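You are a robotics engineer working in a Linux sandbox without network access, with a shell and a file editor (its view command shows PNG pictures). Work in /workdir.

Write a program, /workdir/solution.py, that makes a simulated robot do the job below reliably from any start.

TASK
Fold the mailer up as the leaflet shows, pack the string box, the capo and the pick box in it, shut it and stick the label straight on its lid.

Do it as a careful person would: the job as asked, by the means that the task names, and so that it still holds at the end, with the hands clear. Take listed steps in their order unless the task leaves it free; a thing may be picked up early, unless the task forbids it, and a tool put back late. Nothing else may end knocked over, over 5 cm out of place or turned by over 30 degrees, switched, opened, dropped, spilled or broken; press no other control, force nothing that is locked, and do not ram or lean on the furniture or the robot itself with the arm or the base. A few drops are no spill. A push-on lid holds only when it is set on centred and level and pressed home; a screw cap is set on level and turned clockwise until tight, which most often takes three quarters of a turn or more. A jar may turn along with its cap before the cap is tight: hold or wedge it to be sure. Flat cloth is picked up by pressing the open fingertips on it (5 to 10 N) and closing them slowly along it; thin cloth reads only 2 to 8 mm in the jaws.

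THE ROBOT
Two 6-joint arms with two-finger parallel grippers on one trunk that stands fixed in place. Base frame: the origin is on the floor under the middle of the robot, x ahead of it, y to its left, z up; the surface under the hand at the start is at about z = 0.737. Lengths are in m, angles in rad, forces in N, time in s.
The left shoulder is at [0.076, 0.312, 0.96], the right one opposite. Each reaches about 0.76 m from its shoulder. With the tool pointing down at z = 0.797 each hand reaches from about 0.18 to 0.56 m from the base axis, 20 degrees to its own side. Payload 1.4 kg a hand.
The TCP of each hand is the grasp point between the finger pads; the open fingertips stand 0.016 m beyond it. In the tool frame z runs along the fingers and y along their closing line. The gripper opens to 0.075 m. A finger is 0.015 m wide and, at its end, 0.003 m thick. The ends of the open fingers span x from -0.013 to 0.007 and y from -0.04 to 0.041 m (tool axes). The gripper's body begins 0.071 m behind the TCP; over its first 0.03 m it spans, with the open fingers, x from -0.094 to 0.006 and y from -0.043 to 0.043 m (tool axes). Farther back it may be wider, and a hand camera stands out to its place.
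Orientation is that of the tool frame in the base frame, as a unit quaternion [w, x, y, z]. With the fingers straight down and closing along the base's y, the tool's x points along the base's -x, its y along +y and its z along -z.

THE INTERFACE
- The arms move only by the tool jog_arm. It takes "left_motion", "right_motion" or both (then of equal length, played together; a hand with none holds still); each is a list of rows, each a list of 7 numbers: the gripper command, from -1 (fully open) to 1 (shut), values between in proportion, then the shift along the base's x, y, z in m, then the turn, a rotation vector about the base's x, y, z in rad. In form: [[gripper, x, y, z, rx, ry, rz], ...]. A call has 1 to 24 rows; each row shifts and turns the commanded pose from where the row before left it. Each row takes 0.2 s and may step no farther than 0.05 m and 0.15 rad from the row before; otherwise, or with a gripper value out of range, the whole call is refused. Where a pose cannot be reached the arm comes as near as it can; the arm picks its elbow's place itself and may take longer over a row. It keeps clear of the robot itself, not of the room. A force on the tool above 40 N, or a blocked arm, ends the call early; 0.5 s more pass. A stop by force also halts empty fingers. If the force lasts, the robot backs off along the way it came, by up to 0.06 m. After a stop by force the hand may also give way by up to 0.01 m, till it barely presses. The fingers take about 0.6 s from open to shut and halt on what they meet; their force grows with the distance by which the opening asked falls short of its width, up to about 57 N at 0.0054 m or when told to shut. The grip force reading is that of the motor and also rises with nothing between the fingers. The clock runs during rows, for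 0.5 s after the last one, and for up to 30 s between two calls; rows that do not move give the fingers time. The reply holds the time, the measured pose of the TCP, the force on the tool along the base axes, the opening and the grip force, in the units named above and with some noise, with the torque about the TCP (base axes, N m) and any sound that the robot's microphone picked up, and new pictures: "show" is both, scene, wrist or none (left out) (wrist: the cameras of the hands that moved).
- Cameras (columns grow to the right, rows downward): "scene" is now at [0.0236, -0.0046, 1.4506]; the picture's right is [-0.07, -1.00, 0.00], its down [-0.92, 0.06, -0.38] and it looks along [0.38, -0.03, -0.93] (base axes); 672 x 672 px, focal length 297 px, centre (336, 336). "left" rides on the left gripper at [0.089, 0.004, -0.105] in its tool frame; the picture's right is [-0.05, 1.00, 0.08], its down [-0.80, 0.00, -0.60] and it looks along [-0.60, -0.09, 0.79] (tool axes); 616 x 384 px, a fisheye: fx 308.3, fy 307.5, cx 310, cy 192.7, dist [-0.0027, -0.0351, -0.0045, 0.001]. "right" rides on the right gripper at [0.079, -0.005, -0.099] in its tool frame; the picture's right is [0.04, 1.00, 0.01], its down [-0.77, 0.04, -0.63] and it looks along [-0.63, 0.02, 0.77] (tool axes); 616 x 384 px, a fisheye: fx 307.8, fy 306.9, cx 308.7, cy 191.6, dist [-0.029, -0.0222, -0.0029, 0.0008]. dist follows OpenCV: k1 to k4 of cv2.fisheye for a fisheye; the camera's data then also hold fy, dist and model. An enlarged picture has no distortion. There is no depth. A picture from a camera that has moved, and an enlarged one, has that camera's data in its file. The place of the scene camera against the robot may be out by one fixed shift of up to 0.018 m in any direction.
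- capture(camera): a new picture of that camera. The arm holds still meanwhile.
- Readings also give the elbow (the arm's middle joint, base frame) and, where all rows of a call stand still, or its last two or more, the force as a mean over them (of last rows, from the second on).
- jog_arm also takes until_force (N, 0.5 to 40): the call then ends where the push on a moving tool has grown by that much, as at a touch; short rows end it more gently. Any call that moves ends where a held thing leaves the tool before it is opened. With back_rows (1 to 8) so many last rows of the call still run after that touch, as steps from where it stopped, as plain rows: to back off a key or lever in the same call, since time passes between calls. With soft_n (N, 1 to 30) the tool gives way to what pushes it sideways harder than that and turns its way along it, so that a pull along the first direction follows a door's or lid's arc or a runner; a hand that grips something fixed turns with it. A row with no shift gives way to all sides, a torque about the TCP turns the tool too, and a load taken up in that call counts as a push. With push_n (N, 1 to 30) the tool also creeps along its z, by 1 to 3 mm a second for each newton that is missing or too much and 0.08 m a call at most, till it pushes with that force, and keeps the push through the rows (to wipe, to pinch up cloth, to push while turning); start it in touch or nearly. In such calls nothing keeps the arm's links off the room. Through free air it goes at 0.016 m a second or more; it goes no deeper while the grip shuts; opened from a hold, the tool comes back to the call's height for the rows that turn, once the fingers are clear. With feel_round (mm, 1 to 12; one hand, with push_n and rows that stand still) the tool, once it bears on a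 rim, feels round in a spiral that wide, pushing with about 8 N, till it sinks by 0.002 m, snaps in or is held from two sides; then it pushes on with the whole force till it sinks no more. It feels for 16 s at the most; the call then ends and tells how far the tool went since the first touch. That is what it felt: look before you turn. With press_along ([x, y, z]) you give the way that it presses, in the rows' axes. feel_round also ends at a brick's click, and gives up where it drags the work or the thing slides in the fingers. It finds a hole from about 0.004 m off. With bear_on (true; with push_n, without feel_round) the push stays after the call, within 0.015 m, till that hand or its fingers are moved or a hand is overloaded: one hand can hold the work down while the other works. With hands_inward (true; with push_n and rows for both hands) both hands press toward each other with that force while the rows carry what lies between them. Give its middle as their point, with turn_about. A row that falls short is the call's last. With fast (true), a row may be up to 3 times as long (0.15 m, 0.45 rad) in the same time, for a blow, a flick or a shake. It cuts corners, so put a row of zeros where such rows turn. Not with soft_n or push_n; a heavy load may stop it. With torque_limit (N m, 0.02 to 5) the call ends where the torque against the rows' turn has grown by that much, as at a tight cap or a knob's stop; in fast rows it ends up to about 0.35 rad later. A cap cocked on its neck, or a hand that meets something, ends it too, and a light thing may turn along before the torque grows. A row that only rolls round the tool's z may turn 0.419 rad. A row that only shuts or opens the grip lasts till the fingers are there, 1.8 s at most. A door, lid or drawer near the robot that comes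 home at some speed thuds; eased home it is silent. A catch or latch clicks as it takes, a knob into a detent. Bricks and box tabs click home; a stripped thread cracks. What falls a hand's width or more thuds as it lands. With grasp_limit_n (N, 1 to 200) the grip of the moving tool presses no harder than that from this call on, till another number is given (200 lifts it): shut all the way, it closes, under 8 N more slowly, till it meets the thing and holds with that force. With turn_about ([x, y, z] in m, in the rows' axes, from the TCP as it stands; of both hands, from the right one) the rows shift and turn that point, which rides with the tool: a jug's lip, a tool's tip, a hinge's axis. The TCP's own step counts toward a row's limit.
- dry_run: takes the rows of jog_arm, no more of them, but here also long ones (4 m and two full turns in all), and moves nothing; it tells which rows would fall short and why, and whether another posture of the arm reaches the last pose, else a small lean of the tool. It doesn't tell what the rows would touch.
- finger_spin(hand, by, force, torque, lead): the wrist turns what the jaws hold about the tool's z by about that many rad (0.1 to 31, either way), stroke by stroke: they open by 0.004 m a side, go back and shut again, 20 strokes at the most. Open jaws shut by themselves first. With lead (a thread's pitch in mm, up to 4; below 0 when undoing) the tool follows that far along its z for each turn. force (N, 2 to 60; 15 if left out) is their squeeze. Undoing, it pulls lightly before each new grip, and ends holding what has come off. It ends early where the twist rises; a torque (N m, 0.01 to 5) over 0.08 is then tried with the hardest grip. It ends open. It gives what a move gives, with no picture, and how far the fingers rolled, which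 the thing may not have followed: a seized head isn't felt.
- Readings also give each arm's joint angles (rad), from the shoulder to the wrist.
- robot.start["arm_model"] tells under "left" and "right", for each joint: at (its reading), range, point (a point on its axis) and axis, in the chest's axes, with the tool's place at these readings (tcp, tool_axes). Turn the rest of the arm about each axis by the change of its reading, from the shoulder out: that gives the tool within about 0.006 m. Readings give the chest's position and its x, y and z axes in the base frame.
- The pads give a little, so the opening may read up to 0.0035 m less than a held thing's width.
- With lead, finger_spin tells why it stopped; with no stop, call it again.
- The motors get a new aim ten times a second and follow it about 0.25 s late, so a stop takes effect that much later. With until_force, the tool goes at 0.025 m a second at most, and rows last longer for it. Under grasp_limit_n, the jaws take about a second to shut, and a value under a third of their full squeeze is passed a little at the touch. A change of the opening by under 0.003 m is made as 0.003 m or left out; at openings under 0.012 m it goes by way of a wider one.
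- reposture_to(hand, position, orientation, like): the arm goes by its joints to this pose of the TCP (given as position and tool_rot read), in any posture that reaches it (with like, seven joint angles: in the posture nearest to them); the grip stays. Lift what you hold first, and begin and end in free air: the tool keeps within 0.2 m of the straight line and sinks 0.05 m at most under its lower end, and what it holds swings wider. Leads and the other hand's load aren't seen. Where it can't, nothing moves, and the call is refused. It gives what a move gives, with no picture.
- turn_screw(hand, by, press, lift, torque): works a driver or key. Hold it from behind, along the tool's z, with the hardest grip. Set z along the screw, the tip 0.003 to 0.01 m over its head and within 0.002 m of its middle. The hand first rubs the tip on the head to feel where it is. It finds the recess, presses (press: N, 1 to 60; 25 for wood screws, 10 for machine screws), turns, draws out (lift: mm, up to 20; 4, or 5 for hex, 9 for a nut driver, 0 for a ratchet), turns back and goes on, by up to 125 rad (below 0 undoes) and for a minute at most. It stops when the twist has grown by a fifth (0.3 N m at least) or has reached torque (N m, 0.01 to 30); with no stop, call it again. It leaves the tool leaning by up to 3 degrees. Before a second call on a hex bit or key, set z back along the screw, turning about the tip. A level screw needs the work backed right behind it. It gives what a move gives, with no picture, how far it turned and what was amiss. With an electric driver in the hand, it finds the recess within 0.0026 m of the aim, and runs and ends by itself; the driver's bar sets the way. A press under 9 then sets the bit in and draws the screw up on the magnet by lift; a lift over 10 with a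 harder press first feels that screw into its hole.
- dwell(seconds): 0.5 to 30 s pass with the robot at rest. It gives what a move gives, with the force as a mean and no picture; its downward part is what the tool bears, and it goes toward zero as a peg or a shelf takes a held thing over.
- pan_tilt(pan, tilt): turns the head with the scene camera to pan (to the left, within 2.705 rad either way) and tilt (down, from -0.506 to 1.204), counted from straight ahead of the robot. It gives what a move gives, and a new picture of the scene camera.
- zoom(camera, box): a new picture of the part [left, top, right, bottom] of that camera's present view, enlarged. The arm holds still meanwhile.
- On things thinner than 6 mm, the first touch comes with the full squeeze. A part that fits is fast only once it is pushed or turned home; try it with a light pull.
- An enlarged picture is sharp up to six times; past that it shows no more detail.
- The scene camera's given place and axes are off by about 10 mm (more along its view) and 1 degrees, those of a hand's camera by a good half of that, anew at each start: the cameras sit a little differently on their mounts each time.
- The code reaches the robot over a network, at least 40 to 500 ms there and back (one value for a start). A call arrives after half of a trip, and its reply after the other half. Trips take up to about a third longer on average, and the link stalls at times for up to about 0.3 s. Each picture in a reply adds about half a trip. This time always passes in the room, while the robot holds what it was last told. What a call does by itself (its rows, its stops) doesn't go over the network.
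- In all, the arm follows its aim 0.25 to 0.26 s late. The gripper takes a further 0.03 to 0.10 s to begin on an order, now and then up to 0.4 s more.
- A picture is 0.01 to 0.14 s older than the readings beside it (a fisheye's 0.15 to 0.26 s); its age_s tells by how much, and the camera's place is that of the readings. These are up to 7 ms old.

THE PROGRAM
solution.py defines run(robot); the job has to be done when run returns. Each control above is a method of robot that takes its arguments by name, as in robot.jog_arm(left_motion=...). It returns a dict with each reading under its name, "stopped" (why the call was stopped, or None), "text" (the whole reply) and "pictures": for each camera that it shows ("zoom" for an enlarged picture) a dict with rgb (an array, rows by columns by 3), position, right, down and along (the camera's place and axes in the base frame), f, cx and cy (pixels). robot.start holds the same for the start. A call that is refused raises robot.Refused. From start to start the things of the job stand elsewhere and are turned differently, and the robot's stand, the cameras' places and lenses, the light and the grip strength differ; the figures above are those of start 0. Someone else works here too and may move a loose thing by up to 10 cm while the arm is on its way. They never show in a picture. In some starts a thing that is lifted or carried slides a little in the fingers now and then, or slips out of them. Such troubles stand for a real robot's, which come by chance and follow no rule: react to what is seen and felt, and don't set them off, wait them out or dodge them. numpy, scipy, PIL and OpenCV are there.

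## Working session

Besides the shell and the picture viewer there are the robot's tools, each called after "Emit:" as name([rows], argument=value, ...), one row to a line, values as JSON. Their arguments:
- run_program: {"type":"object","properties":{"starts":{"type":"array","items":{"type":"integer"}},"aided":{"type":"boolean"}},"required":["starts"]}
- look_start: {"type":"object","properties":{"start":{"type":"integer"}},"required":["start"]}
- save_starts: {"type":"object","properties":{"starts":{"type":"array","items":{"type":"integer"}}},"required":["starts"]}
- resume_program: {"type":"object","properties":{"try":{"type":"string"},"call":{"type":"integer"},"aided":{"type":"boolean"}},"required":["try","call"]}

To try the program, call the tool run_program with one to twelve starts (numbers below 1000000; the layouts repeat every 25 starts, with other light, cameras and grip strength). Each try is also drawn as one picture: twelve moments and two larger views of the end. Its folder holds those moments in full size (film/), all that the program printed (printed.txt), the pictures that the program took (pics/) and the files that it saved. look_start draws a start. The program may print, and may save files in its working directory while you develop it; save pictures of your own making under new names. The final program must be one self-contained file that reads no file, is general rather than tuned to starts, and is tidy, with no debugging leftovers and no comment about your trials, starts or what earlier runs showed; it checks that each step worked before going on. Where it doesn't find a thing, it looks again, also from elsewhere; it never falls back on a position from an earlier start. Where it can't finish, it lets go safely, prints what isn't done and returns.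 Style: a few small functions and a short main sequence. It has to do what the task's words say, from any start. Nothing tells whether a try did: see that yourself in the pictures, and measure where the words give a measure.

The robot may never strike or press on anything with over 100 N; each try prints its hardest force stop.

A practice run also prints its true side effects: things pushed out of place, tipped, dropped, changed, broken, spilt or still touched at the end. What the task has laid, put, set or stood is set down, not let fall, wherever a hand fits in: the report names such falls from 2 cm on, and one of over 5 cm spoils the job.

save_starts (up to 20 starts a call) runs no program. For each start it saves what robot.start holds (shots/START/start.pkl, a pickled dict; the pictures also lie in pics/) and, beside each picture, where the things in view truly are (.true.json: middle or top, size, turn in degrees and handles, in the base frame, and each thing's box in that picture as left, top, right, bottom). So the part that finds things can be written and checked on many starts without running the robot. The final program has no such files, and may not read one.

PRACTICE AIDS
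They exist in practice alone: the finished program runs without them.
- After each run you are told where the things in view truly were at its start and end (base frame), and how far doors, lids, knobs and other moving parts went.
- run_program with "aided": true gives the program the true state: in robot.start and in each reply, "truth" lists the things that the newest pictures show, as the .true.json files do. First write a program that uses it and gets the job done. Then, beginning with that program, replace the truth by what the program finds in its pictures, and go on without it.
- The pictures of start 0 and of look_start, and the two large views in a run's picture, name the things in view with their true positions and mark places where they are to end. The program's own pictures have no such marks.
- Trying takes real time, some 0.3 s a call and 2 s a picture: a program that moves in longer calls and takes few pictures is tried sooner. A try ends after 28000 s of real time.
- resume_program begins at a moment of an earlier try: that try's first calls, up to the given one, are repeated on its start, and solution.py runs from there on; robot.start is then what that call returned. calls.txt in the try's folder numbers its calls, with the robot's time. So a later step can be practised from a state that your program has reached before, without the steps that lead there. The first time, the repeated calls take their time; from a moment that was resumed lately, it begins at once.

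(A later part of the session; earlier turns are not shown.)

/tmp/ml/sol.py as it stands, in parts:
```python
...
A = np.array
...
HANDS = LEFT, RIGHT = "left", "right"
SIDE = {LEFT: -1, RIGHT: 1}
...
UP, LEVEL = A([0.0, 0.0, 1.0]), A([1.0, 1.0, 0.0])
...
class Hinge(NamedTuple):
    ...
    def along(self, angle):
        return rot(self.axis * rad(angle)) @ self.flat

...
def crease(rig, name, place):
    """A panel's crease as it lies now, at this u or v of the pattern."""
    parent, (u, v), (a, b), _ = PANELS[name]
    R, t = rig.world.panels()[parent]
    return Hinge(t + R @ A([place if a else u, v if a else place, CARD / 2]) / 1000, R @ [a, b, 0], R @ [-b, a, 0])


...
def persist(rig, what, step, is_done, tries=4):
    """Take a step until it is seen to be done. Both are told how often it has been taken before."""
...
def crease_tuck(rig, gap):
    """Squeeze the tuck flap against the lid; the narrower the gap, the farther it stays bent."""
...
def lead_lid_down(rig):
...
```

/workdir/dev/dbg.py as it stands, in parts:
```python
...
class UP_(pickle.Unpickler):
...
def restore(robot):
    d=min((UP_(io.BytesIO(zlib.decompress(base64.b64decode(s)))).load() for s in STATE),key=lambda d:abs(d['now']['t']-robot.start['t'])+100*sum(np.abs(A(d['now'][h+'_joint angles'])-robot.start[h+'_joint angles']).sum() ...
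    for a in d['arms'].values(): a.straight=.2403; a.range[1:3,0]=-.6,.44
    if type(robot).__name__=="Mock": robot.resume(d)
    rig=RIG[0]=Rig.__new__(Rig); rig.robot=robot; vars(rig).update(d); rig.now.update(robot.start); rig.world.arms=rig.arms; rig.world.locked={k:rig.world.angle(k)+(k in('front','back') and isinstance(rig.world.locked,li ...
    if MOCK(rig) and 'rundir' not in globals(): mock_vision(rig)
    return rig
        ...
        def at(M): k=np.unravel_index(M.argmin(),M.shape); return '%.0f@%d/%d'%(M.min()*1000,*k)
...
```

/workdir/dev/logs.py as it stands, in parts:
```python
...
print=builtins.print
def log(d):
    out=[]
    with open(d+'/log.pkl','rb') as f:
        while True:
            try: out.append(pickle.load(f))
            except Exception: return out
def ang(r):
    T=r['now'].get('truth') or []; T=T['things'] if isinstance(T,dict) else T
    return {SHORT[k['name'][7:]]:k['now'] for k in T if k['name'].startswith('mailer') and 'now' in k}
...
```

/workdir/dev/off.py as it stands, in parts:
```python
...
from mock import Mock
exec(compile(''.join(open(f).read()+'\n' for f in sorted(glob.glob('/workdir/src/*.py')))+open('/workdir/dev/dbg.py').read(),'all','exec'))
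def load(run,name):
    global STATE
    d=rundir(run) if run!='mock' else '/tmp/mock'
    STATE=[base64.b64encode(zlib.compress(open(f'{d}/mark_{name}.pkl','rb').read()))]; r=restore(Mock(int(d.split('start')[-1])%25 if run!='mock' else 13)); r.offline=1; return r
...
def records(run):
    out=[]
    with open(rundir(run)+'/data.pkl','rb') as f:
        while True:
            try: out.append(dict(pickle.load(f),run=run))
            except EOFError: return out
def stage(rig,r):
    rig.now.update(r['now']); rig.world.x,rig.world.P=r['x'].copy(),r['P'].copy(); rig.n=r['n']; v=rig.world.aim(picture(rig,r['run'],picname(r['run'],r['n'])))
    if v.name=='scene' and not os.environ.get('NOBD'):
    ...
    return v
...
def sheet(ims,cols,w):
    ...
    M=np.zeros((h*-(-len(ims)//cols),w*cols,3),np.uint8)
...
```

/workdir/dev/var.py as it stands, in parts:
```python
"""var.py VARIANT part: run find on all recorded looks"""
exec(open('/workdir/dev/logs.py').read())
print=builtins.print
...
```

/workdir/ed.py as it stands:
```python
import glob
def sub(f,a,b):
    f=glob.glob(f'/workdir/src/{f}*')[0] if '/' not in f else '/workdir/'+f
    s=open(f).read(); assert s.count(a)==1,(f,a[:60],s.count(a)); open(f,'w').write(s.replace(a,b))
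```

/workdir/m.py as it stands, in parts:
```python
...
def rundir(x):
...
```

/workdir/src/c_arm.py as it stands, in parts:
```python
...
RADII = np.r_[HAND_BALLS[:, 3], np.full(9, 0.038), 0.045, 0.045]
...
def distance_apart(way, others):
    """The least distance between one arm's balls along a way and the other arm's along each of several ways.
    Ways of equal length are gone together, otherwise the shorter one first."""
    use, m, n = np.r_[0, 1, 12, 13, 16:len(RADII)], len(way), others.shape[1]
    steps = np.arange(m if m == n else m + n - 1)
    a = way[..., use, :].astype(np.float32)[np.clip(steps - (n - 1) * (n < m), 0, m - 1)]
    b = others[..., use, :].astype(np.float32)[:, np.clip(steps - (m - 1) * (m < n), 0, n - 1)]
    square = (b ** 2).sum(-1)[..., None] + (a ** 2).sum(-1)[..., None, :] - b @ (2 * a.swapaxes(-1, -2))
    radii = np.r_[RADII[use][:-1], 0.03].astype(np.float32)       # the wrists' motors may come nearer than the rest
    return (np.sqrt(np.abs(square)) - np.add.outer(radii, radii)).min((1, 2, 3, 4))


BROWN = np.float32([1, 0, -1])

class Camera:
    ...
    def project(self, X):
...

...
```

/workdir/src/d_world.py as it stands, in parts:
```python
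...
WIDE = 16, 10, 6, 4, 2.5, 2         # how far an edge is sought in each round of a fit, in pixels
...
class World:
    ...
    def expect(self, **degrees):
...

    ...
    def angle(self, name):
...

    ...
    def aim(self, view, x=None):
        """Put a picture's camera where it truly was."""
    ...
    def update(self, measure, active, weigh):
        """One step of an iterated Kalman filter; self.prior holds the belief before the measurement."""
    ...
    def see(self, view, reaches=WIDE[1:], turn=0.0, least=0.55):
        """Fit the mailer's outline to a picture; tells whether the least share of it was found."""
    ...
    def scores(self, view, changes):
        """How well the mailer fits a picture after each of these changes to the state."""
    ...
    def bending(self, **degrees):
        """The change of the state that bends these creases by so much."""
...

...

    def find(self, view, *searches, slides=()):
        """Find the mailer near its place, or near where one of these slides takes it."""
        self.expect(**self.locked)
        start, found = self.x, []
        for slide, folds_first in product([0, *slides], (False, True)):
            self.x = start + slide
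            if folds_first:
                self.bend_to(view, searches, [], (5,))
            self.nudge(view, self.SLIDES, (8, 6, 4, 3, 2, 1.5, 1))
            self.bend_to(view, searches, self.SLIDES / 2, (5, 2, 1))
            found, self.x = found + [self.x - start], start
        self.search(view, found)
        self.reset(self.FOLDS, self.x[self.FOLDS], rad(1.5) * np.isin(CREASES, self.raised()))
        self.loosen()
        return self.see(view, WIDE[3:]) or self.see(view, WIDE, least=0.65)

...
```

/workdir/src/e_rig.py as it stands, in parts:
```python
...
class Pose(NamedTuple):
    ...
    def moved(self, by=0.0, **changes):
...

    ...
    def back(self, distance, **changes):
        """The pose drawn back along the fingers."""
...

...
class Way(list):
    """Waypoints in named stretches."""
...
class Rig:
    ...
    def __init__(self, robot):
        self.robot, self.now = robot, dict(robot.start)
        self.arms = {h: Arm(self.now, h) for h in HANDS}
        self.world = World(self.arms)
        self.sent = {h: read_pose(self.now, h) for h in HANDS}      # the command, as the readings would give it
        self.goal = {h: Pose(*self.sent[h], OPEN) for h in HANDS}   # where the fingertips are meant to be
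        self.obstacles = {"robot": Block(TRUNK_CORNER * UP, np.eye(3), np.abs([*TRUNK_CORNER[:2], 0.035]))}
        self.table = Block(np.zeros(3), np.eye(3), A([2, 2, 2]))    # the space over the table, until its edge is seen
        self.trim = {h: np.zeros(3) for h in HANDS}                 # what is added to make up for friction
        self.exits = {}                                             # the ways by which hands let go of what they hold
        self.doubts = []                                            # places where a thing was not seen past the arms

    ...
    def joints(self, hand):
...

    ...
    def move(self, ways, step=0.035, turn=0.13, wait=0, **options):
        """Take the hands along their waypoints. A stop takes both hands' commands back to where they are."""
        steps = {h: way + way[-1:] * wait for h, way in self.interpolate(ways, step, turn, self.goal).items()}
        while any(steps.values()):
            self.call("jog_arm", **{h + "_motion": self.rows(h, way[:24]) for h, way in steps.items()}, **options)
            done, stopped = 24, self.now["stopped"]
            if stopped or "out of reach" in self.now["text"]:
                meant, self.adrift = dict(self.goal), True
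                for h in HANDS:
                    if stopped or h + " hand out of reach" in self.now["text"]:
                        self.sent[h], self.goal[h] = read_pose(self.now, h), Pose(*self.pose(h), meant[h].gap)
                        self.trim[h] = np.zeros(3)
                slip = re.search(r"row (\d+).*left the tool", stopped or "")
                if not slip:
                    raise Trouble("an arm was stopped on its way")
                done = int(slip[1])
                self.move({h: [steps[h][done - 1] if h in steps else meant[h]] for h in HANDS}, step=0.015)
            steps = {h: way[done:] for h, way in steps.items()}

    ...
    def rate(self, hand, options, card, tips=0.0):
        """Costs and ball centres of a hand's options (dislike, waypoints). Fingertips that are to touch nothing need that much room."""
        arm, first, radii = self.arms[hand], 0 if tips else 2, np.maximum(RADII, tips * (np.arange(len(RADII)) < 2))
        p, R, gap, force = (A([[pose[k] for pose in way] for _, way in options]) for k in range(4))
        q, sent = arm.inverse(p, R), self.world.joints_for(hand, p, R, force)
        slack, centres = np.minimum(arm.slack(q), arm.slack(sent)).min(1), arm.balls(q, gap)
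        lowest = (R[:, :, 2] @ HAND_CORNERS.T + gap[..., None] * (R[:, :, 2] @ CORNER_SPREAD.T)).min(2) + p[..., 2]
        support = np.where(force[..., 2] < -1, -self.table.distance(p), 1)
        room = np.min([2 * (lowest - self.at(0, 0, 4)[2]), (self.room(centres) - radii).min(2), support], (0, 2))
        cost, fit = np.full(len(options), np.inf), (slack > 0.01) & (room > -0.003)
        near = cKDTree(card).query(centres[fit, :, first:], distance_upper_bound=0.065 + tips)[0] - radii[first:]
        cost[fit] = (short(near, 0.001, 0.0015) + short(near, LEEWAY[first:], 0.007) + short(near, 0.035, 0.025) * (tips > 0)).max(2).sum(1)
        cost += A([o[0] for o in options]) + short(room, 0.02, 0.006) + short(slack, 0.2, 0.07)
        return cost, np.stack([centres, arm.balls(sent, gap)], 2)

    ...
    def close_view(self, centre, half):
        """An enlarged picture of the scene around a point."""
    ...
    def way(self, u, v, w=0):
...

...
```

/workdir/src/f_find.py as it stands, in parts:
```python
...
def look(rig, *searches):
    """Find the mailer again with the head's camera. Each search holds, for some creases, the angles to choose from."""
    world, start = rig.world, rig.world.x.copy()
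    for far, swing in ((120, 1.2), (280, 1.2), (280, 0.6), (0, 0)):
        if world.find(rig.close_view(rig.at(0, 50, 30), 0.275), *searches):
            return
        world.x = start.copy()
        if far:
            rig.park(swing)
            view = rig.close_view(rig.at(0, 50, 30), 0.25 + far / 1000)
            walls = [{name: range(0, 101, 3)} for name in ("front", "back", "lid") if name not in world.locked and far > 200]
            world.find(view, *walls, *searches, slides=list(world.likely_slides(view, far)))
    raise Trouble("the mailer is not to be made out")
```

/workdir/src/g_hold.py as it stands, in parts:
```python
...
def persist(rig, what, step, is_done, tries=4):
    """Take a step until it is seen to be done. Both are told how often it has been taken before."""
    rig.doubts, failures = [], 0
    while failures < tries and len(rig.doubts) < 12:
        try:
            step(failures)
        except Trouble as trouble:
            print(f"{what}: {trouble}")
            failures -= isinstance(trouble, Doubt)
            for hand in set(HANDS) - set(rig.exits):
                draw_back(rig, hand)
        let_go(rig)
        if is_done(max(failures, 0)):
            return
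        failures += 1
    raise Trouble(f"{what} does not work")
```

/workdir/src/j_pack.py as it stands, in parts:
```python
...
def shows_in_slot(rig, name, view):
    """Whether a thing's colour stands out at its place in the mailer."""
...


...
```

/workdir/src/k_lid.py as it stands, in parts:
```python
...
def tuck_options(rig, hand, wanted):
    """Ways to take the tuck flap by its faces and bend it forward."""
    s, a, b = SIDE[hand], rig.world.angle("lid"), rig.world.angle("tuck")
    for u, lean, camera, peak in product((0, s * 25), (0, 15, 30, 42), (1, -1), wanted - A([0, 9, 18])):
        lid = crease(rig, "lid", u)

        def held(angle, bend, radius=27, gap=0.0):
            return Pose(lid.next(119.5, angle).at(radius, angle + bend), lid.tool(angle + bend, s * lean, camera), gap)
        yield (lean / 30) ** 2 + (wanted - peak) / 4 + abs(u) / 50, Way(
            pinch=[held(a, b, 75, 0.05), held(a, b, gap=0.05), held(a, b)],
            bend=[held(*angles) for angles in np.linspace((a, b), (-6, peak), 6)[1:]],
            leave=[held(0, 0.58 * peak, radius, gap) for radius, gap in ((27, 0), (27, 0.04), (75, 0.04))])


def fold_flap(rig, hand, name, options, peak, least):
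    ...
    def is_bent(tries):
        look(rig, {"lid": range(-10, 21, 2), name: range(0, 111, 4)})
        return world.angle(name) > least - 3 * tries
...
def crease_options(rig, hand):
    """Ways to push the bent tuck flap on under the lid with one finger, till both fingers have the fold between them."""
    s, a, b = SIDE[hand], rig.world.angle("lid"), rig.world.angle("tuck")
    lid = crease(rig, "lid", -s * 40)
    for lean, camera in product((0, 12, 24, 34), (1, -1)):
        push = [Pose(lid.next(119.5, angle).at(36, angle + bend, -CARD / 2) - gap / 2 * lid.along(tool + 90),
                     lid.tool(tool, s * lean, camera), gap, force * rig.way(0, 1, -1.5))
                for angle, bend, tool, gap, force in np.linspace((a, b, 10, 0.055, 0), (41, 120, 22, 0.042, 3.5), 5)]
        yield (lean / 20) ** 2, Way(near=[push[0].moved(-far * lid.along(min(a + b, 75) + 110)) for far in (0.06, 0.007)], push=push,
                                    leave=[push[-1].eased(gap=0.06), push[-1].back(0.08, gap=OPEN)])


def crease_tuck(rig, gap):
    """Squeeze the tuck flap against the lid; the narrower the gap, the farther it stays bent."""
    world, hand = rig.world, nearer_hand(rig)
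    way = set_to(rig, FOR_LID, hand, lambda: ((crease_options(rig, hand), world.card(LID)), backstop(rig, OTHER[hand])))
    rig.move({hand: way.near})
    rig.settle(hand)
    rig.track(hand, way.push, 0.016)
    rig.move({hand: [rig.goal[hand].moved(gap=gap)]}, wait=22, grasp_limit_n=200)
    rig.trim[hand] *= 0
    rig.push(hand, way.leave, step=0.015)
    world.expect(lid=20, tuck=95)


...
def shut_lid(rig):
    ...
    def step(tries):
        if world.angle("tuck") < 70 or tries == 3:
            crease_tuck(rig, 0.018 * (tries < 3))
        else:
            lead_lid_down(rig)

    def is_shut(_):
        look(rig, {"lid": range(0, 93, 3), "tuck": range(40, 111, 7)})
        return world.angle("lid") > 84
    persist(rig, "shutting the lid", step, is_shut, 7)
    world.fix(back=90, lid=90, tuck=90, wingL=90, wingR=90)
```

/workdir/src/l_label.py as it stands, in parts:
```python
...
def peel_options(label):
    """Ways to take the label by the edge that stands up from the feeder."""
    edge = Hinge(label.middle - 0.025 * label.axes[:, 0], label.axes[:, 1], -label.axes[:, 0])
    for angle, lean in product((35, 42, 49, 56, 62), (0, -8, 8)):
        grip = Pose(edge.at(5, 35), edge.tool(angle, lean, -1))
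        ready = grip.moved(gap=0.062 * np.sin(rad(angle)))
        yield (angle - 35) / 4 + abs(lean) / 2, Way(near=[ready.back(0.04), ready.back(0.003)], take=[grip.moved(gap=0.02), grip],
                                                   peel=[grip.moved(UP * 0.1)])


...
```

View /tmp/a.png

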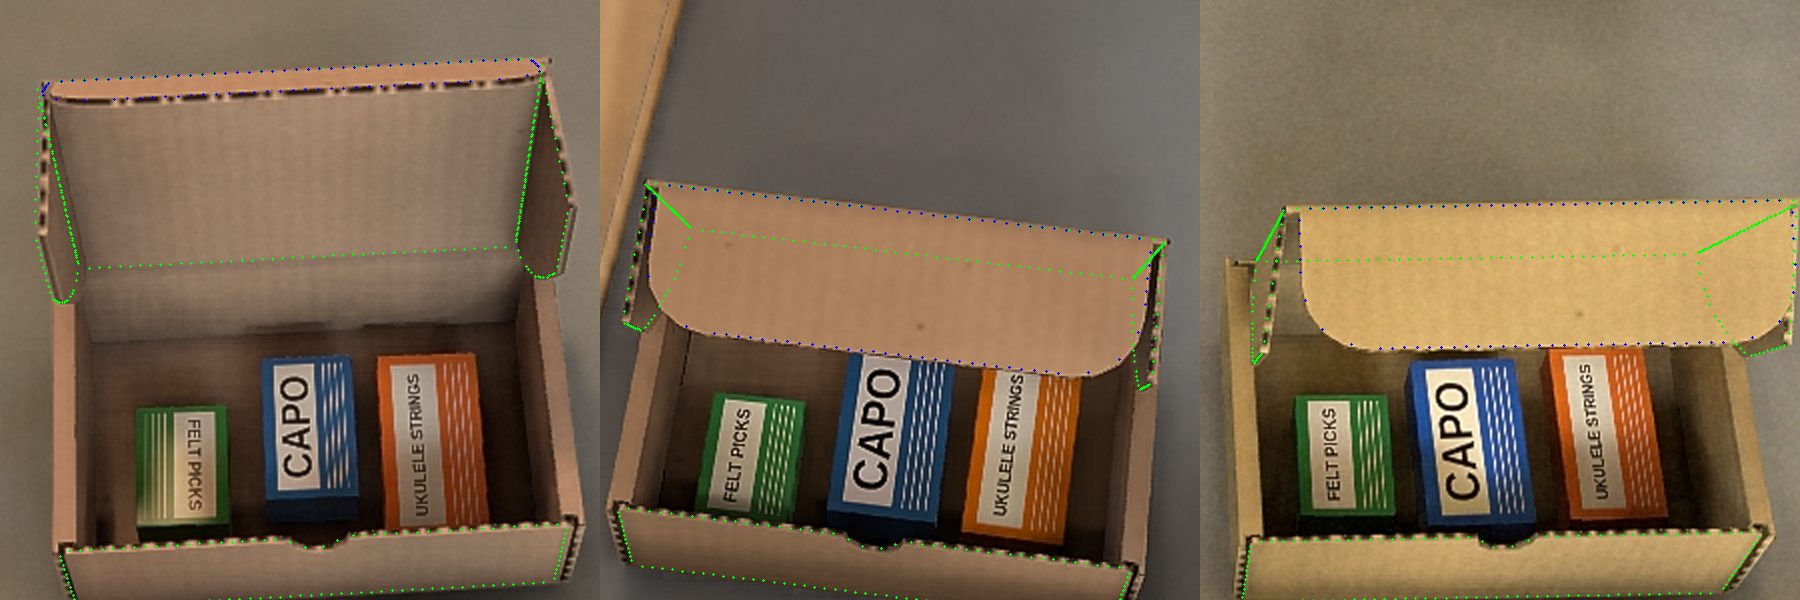

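```bash
cd /workdir && cat > /tmp/e2.py <<'E'
from ed import sub
sub('d_','def find(self, view, *searches, slides=()):','def find(self, view, *searches, slides=(), least=0.55):')
sub('d_','return self.see(view, WIDE[3:]) or self.see(view, WIDE, least=0.65)','return self.see(view, WIDE[3:], least=least) or self.see(view, WIDE, least=0.65)')
sub('f_','''    for far, swing in ((120, 1.2), (280, 1.2), (280, 0.6), (0, 0)):
        if world.find(rig.close_view(rig.at(0, 50, 30), 0.275), *searches):
            return
        world.x = start.copy()
''','''    for least, far, swing in ((0.53, 120, 1.2), (0.5, 280, 1.2), (0.45, 280, 0.6), (0.33, 0, 0)):
        if world.find(rig.close_view(rig.at(0, 50, 30), 0.275), *searches, least=least):
            return
        world.x = start.copy()
        if far > 200:
            world.locked.pop("lid", None)
''')
sub('k_','look(rig, {"lid": range(-10, 21, 2), name: range(0, 111, 4)})','look(rig, {name: range(0, 111, 4)})')
sub('k_','''    s, a, b = SIDE[hand], rig.world.angle("lid"), rig.world.angle("tuck")
    lid = crease(rig, "lid", -s * 40)
''','''    s, a, b = SIDE[hand], rig.world.angle("lid"), min(rig.world.angle("tuck"), 60)
    lid, end = crease(rig, "lid", -s * 40), max(26, a - 15)
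''')
sub('k_','np.linspace((a, b, 10, 0.055, 0), (41, 120, 22, 0.042, 3.5), 5)','np.linspace((a, b, 10, 0.055, 0), (end, 124, end - 19, 0.042, 3.5), 5)')
sub('k_','force * rig.way(0, 1, -1.5))','-force * lid.along(angle + 8))')
sub('k_','world.expect(lid=20, tuck=95)','world.expect(lid=max(15, world.angle("lid") - 10), tuck=88)')
sub('k_','''        if world.angle("tuck") < 70 or tries == 3:
            crease_tuck(rig, 0.018 * (tries < 3))
        else:
            lead_lid_down(rig)
''','''        if tries % 2 and world.angle("tuck") > 72:
            lead_lid_down(rig)
        else:
            crease_tuck(rig, 0 if tries else 0.013)
''')
sub('k_','''        return world.angle("lid") > 84
    persist(rig, "shutting the lid", step, is_shut, 7)
''','''        return world.angle("lid") > 84 and not shows_in_slot(rig, "capo", rig.close_view(rig.at(0, 0), 0.15))
    world.locked.pop("lid", None)
    persist(rig, "shutting the lid", step, is_shut, 8)
''')
sub('l_','''product((35, 42, 49, 56, 62), (0, -8, 8)):''','''product((35, 40, 44, 48, 52), (0, -8, 8, 16, 24, 32, 40)):''')
sub('l_','''        yield (angle - 35) / 4 + abs(lean) / 2, Way(near=[ready.back(0.04), ready.back(0.003)], take=[grip.moved(gap=0.02), grip],
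                                                   peel=[grip.moved(UP * 0.1)])''','''        yield ((angle - 35) / 4) ** 2 + abs(lean) / 4, Way(
            near=[ready.back(0.04), ready.back(0.003)], take=[grip.moved(gap=0.02), grip], peel=[grip.moved(UP * 0.1)])''')
sub('c_','''    radii = np.r_[RADII[use][:-1], 0.03].astype(np.float32)       # the wrists' motors may come nearer than the rest
    return (np.sqrt(np.abs(square)) - np.add.outer(radii, radii)).min((1, 2, 3, 4))
''','''    radii = np.r_[RADII[use][:-1], 0.03].astype(np.float32)
    needed = np.add.outer(radii, radii)
    needed[-1, -8:-4] = needed[-8:-4, -1] = 0.1        # between a wrist's motor and the other elbow
    return (np.sqrt(np.abs(square)) - needed).min((1, 2, 3, 4))
''')
sub('e_','''        self.doubts = []   ''','''        self.snags = {h: [] for h in HANDS}                         # postures in which an arm was stopped
        self.doubts = []   ''')
sub('e_','''                if not slip:
                    raise''','''                if not slip:
                    for h in ways:
                        self.snags[h].append(self.joints(h))
                    raise''')
sub('e_','''        return cost, np.stack([centres,''','''        for snag in self.snags[hand]:
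            cost += 15 * np.exp(-8 * ((q - snag) ** 2).sum(2).min(1))
        return cost, np.stack([centres,''')
sub('g_','''    rig.doubts, failures = [], 0
''','''    rig.snags, rig.doubts, failures = {h: [] for h in HANDS}, [], 0
''')
s=open('dev/dbg.py').read()
s=s.replace("rig.robot=robot; vars(rig).update(d);","rig.robot=robot; rig.snags={h:[] for h in HANDS}; vars(rig).update(d);")
open('dev/dbg.py','w').write(s)
E
PYTHONPATH=. python3 /tmp/e2.py; cat src/i_*.py; sed -n 1,35p src/h_*.py
```

```text
# ---------------------------------------------------------------- ears and side walls

def ear_options(rig, hand, wall, peak):
    """Ways to push an ear of a standing wall round with the shut fingertips, low down so that the wall is not bent back."""
    name, leans = wall[0] + "ear" + END[hand], side_leans(rig, hand, range(8, 65, 8), range(-60, 121, 20))
    ear, upward, card = crease(rig, name, 72 * FORE[wall]), crease(rig, wall, 0).along(rig.world.angle(wall)), rig.world.card([name], **{wall: 92})
    stages, angles = [], np.linspace(rig.world.angle(name) - 16, peak, 14)
    for k, angle in enumerate(angles):
        overhang = (ear.along(angle + 90) @ leans @ FINGER_EDGES[FINGER_EDGES[:, 2] > -0.045].T).max(1)
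        dislikes = 2 * (1 + leans[:, 2, 2]) + short(-overhang, -0.006, 0.003 if angle > 140 else 0.007)
        poses = [sweeping(ear, 43, angle, R, 35, upward).moved(UP * 0.006 * max(np.sin(rad(angle)), 0)) for R in leans]
        stages.append([(dislike, [pose.back(0.06), pose.back(0.03)] * (k == 0) + [pose]) for dislike, pose in zip(dislikes, poses)])
    for chain in best_chains(leans, [rig.rate(hand, stage, card)[0] for stage in stages]):
        dislikes, pushes = zip(*[stage[k] for stage, k in zip(stages, chain)])
        push, flush = sum(pushes, []), 2 + (angles < 16).sum()
        yield sum(dislikes) / 4, Way(straighten=push[:flush], push=push[flush:],
                                     leave=[pose.moved(UP * 0.005) for pose in push[-2:-5:-1]] + [push[-4].back(0.06)])


def hold_for_side(rig, hand, force):
    """The plan by which the other hand holds the mailer while this one works at its side."""
    other = OTHER[hand]
    if rig.world.angle("outer" + END[other]) > 80:
        return wall_grip_options(rig, other, 22), rig.world.card(side_parts(other))
    return pin_options(rig, [(abs(u - 40) / 30, SIDE[other] * u, -4) for u in (25, 40, 58)], force), rig.world.card(lid=rig.world.angle("lid") + 8)


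def fold_ear(rig, hand, wall):
    world, ear = rig.world, wall[0] + "ear" + END[hand]

    def step(tries):
        way = set_to(rig, FOR_SIDES, hand, lambda: ((ear_options(rig, hand, wall, 170 + 4 * tries), world.card([ear])), hold_for_side(rig, hand, 16)))
        rig.move({hand: way.straighten}, step=0.015, wait=9)
        rig.move({hand: way.push}, step=0.012, wait=10 + 10 * tries)
        rig.move({hand: way.leave}, step=0.02)
        world.expect(**{ear: 90})

    def is_in(tries):
        look(rig, {ear: range(-30, 121, 3)})
        return world.angle(ear) > 82 - 3 * tries
    persist(rig, f"folding the {hand} {wall} ear in", step, is_in)


def side_lift_options(rig, hand):
    """Ways to prise a side flap up, bend its inner wall over, take that by the faces and lift the outer wall with it."""
    s, outer = SIDE[hand], crease(rig, "outer" + END[hand], -8)
    lying = rig.world.angle("top" + END[hand]) < 20
    for slant, lean, camera in product((-8, 0, 8), (0, 12, 24, 32), (s, -s)):
        def held(angle, direction, radius=25, gap=0.0, force=0.0):
            return Pose(outer.next(55, angle).at(radius, direction), outer.tool(direction, s * lean, camera), gap, force * outer.along(angle + 90))

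        def behind(direction, radius=59.6, overlap=16, angle=0, gap=0.0, force=0.0):
            return outer.next(55, angle).pushing(radius, direction, outer.tool(72, s * lean, camera), gap, overlap, force)
        up = prise_way(outer, 114.6, 20, slant, camera, 11)[:6] + [
            prise_way(outer.next(55, 7), 59.6, a, np.interp(a, (20, 80), (slant, s * lean)), camera, grip)[-1]
            for a, grip in ((10, 9), (30, 7), (48, 5.5), (65, 4.5), (80, 3.5), (93, 2.5))]
        yield (slant / 5) ** 2 + lean / 20, Way(
            prise=up * lying, catch=[held(0, 80, 30, 0.05), held(0, 80, 30)] * lying,
            under=[held(0, 80, 30, 0.06)] * lying + [held(0, 80, 80, 0.06), behind(55, 82, 0), behind(30, 82, 0), behind(9, 69, 0), behind(26, overlap=15)],
            bend=[behind(a, angle=lift, force=1.8) for a, lift in ((45, 7), (75, 7), (100, 6), (120, 4), (140, 1), (155, 0), (168, 0))],
            over=[behind(a) for a in (150, 120, 90, 60)] + [held(0, 80, 80), held(0, 88, 75, 0.06), held(0, 88, gap=0.06)], pinch=[held(0, 88)],
            lift=[held(20, 94, force=4.5), held(42, 98, force=4.5), held(62, 102, force=4)],
            leave=[held(34, 100), held(30, 100, gap=0.04), held(30, 92, 75, OPEN)])


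def lift_side(rig, hand):
    world, flap = rig.world, side_parts(hand)[:3]
    way = set_to(rig, FOR_SIDES, hand, lambda: ((side_lift_options(rig, hand), world.card(flap)), hold_for_side(rig, hand, 18)))
    if way.prise:
        prise(rig, hand, way.prise)
        pinch(rig, hand, way.catch)
    rig.push(hand, way.under, step=0.02)
    rig.push(hand, way.bend, step=0.012, wait=18)
    rig.push(hand, way.over, step=0.02)
    pinch(rig, hand, way.pinch)
    rig.push(hand, way.lift, step=0.01, wait=16)
    rig.push(hand, way.leave, step=0.012)
    world.expect(**dict(zip(flap, (28, 66, 0))))


def side_roll_options(rig, hand):
    """Ways to stand a side wall up with one finger, tip its inner wall over with the other and squeeze it home."""
    s, start = SIDE[hand], rig.world.angle("outer" + END[hand])
    for place, lean, camera in product((-6, -16), (12, 20, 28), (s, -s)):
        outer = crease(rig, "outer" + END[hand], place)

        def fork(angle, tool, gap=OPEN, overlap=12, force=3.5, length=56):
            return outer.pushing(length, angle, outer.tool(tool, s * lean, camera), max(gap, 0.0094), overlap, force).moved(gap=gap)
        yield (lean / 25) ** 2 - (place + 6) / 20, Way(
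            near=[fork(start, 85, OPEN, -30, 0, 75), fork(start - 6, 65, OPEN, -15, 0, 66), fork(start - 10, 55, OPEN, 8, 0)],
            stand=[fork(35, 52), fork(55, 46), fork(72, 40), fork(85, 36)],
            roll=[fork(*pose, 2.5) for pose in ((84, 36, 0.04, 12), (84, 55, 0.04, 13), (84, 72, 0.04, 16), (85, 84, 0.044, 22),
                                                (86, 90, 0.044, 32), (87, 90, 0.04, 42))],
            home=[fork(88, 90, 0, 42, 1), fork(90, 93, 0, 50, 0)],
            leave=[fork(90, 90, gap, overlap, 0).moved(outer.flat * out) for gap, overlap, out in (
                (0.03, 48, 0.008), (0.04, 20, 0.015), (0.07, -20, 0.035), (0.07, -70, 0.035))])


def roll_in(rig, hand, way):
    """Tip the inner wall over into the mailer. If it comes to lie on the ears, let these spring back and do it again."""
    for _ in range(4):
        rig.move({hand: way}, step=0.008, wait=2)
        if rig.miss(hand)[2] > -0.028:
            return
        rig.move({hand: way[::-1]}, step=0.012)
    raise Trouble("the inner wall does not go in over the ears")


def press_home(rig, hand, squeeze, deep):
    """Work the inner wall in over the ears, then stroke it down till its tabs click into the floor."""
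    hold = rig.goal[OTHER[hand]]
    for _ in range(8):
        rig.trim[hand] = np.clip(rig.trim[hand] + rig.miss(hand), -0.012, 0) * UP
        rig.move({hand: [rig.goal[hand]], OTHER[hand]: [hold.moved(force=0.8 * hold.force * UP)]}, wait=1)
        with suppress(Trouble):
            rig.move({hand: [squeeze]}, step=0.008, wait=4, grasp_limit_n=200)
        gap = rig.gap(hand)
        if gap < 0.012:
            rig.trim[hand] *= 0
            rig.move({hand: [squeeze, deep.moved(force=-18 * UP)]}, step=0.012, wait=4, grasp_limit_n=22)
            rig.move({hand: [deep]}, step=0.015)
            if rig.heard("click"):
                return
        rig.move({hand: [squeeze.moved(gap=min(gap + 0.016, OPEN))]}, step=0.008, wait=1, grasp_limit_n=200)


def roll_side(rig, hand):
    """Roll a side wall up, unless it stands already, and lock it."""
    world, flap = rig.world, side_parts(hand)
    way = set_to(rig, FOR_SIDES, hand, lambda: ((side_roll_options(rig, hand), world.card(flap)), hold_for_side(rig, hand, 18)))
    rig.sounds = ""
    if world.angle(flap[0]) > 80:
        rig.move({hand: way.leave[2:0:-1] + [way.home[0].moved(gap=0.04)]}, step=0.015)
    else:
        rig.move({hand: way.near}, step=0.02)
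        rig.track(hand, way.stand)
        rig.trim[hand] *= 0
        roll_in(rig, hand, way.roll)
    world.expect(**dict(zip(flap, (90, 84, 96))))
    press_home(rig, hand, *way.home)
    rig.trim[hand] *= 0
    rig.move({hand: way.leave[:1]}, wait=3, grasp_limit_n=200)
    rig.move({hand: way.leave}, step=0.02)


def fold_side(rig, hand):
    world = rig.world
    outer, top, inner = side_parts(hand)[:3]

    def step(_):
        bent = world.angle(outer) > 80 or world.angle(outer) > 15 and world.angle(top) + world.angle(inner) > 45
        (roll_side if bent else lift_side)(rig, hand)

    def is_locked(_):
        look(rig, {outer: range(0, 96, 5), top: range(0, 91, 6), inner: (0, 96)})
        return world.angle(outer) > 80 and rig.heard("click")
    persist(rig, f"folding the {hand} side wall", step, is_locked, 9)
    world.fix(front=89, back=89, **{outer: 90, top: 84, inner: 96, "fear" + END[hand]: 90, "bear" + END[hand]: 90})
# ---------------------------------------------------------------- front and back walls

FORE = {"front": -1, "back": 1}
FINGER_EDGES = np.concatenate([np.linspace(b[k], b[k + 4], 12) for b in hand_blocks(0)[:2] for k in range(12)])


def prise_way(hinge, radius, angle, lean, camera, grip):
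    """One finger's pad presses on a flat panel's cut edge and takes it up by friction."""
    R = hinge.tool(84, lean, camera)
    finger = R[:, 1] * np.sign(R[:, 1] @ hinge.flat) * 0.025 - UP * 0.006 * abs(np.sin(rad(lean)))

    def pose(r, a, height, inward=0.0, lift=0.0):
        return Pose(hinge.at(radius + r, a) + UP * (height - CARD / 2) / 1000 - finger, R, 0.05,
                    lift * hinge.along(a + 90) - inward * hinge.along(a))
    return [pose(7, 0, 22), pose(4, 0, 4), pose(4, 0, -4), pose(4, 0, -2, 0, -3.5), pose(-1, 0, -2, grip, -3.5), pose(-1, 0, 7, grip, 1)] + [
        pose(-1, angle * s, 0, grip, 1) for s in (0.3, 0.5, 0.75, 1)]


def prise(rig, hand, way):
    """Take a flat panel up by its edge; a finger that slips over the edge shoots inward and tries again."""
    inward, grip = unit(way[4].force * LEVEL), np.linalg.norm(way[4].force * LEVEL)
    for _ in range(4):
        rig.move({hand: way[:2]}, step=0.012)
        rig.settle(hand, within=0.0012)
        rig.push(hand, way[2:4], step=0.004)
        rig.push(hand, way[4:5], step=0.004, wait=2)
        rig.push(hand, way[5:6], step=0.004)
        if -rig.miss(hand) @ inward < 0.004 + 0.0006 * grip:
            rig.push(hand, way[6:], step=0.01, wait=7)
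            rig.trim[hand] *= 0
            return
        rig.push(hand, [way[0].moved(inward * 0.02)], step=0.012)
    raise Trouble("a flap does not come up from the table")
```

```bash
cd /workdir && cat > /tmp/q15.py <<'E'
exec(open('/workdir/dev/logs.py').read())
for run,n in (('120_start67',974),('120_start67',1050),('120_start67',1056),('120_start67',1105),('120_start66',735),('120_start66',807),('120_start8',789),('120_start54',775),('120_start73',825),('118_start20',748),('118_start3',744)):
    rig=load(run,0); w=rig.world; T={}
    r=[r for r in records(run) if r['n']<=n and r['searches'] is not None][-1]
    for l in log(rundir(run)):
        if l['n']<=r['n']: T.update(ang(l))
    v=stage(rig,r); w.x=r['after'].copy(); w.expect(**T); w.packed=True; m=r['box']
    S=A([w.scores(v,[w.bending(lid=a-T['lid'],tuck=b-T['tuck']) for b in range(40,111,7)]).max() for a in range(0,93,3)])
    print(run,r['n'],T['lid'],T['tuck'],(S-S.max())[::2].round().astype(int))
E
python3 /tmp/q15.py; cat > dev/sides.py <<'E'
"""sides.py RUN: course of roll_side: outer/top/inner [fear bear]"""
exec(open('/workdir/dev/logs.py').read())
for d in sorted(sum((glob.glob(f'/workdir/runs/{a}*') for a in sys.argv[1:]),[])):
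    T={}; out=[]; cur=0
    for r in log(d):
        T.update(ang(r)); by=[b.split(':')[0] for b in r['by']]
        if r['control']!='jog_arm': continue
        if 'roll_in' not in by and 'press_home' not in by: cur=0; continue
        if not cur: e='R' if r['now']['right_finger_gap']>.02 else 'L'; out.append([f"{d[14:].replace('_start','/')} {r['n']} {e}"]); cur=1
        if 'roll_in' in by: out[-1].append("%.0f/%.0f/%.0f[%.0f %.0f]"%tuple(T[k+e] for k in('outer','top','inner','fear','bear')))
        else: out[-1].append('.')
    for o in out: print(' '.join(o).replace('. ','.'))
E
python3 dev/sides.py 120_ | cut -c1-220 | awk '!(/120\/6[09]/ && $2>480)'
```

```text
120_start67 974 35.1 60.8 [-4624 -4060 -3455 -2758 -2076  -663     0  -381  -645  -844  -625  -644  -646  -565  -612  -698]
120_start67 1050 66.2 60.1 [-5750 -5199 -4647 -4077 -3413 -2003 -1458  -765  -405  -120   -52   -81  -136  -160  -223  -108]
120_start67 1056 55.9 48.7 [-5952 -5417 -4876 -4229 -3508 -2078 -1548  -841  -469  -113   -42  -125  -192  -156  -316  -189]
120_start67 1105 69.3 55.4 [-5436 -4887 -4388 -3814 -3197 -2174 -1502  -755  -356     0  -119  -199  -271  -276  -356  -241]
120_start66 734 56.0 60.4 [-5823 -5333 -4723 -4111 -3526 -2917 -1716 -1285  -623  -322  -151  -227  -251  -254  -295  -250]
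120_start66 807 90.9 95.6 [-5975 -5482 -4752 -4131 -3534 -3086 -1703 -1188  -648  -342   -51  -107  -128   -81  -147     0]
120_start8 789 90.8 88.8 [-5026 -4534 -3845 -3310 -2968 -2010 -1275  -745  -327  -188  -103  -171  -185  -140   -71     0]
120_start54 775 90.8 88.7 [-6029 -5546 -4915 -4400 -3915 -2861 -1963 -1292  -699  -419  -271  -207  -201  -153   -53   -59]
120_start73 825 90.8 88.7 [-4913 -4263 -3711 -3110 -2832 -1510 -1002  -561  -297   -47   -20  -121  -124   -70    -9   -47]
118_start20 748 90.8 89.0 [-5689 -5159 -4481 -3835 -3424 -2074 -1397  -807  -370  -163  -119  -182  -196  -130   -99   -60]
118_start3 744 90.8 88.8 [-5170 -4510 -3974 -3454 -2785 -1624 -1189  -708  -544  -225  -233  -171  -223  -123     0  -149]
120/54 467 L 92/64/46[101 101] 91/72/22[98 98] 91/71/52[96 96] ....
120/54 539 R 90/99/43[94 94] ....
120/60 370 L 91/91/44[94 94] ....
120/60 430 R 90/11/126[93 93] ........................................
120/61 392 L 91/67/63[96 96] .........
120/61 486 R 90/100/40[94 92] ....
120/66 440 L 91/74/64[94 94] .........
120/66 503 R 90/100/37[94 92] .......
120/67 631 L 97/73/8[135 134] 90/74/-0[106 107] 94/71/11[114 114] 76/88/2[93 94] 92/87/5[122 123] 66/96/3[92 94] 70/96/10[107 109] 62/98/3[92 94]
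120/67 657 L 87/81/7[92 94] 41/81/7[92 94] 86/83/7[92 94] 41/81/7[92 94] 86/82/7[92 94] 41/81/7[92 94] 86/81/7[92 94] 40/81/7[92 94]
120/67 688 L 91/94/26[94 94] ....
120/67 791 R 91/99/36[94 94] ....
120/69 387 L 91/55/84[94 94] .........
120/69 446 R 90/36/102[94 92] ........................................
120/71 496 L 91/62/74[95 95] .........
120/71 555 R 90/99/11[94 93] 88/80/3[93 93] 90/99/12[93 92] 88/80/3[92 92] 90/99/12[92 92] 89/80/3[92 92] 90/99/11[92 91] 89/80/3[91 91]
120/71 589 R 65/104/2[98 98] 62/104/4[94 93] 62/104/4[96 96] 62/104/4[97 97] 62/104/4[97 97] 62/104/4[96 96] 62/103/4[97 97] 62/103/4[97 97]
120/71 615 R 62/23/97[92 87] ........................
120/71 665 R 90/77/57[91 91] .........
120/72 459 L 92/60/44[102 119] 91/69/21[99 96] 91/69/70[94 97] .........
120/72 521 R 90/100/42[93 92] ....
120/73 472 L 92/66/34[122 102] 91/74/15[99 100] 92/68/42[107 99] 91/75/20[97 98] 91/74/44[100 96] .........
120/73 579 R 90/100/42[92 93] ....
120/8 551 L 90/98/41[93 93] ....
120/8 602 R 90/99/40[94 94] ....
```

```bash
cd /workdir && cat > /tmp/q16.py <<'E'
exec(open('/workdir/dev/logs.py').read())
ims=[]
for run,n in (('120_start67',1056),('120_start66',734),('120_start66',764),('120_start66',807),('120_start8',789),('120_start73',825)):
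    rig=load(run,0); w=rig.world
    r=[r for r in records(run) if r['n']<=n and r['searches'] is not None][-1]
    v=stage(rig,r); w.x=r['after'].copy(); c=np.int32(w.aim(v).project(rig.at(0,0,50))); ims.append(v.rgb[c[1]-125:c[1]+125,c[0]-170:c[0]+170])
sheet([cv2.resize(i,None,fx=2,fy=2,interpolation=cv2.INTER_CUBIC) for i in ims],3,560)
E
python3 /tmp/q16.py
```

```text
(no output)
```

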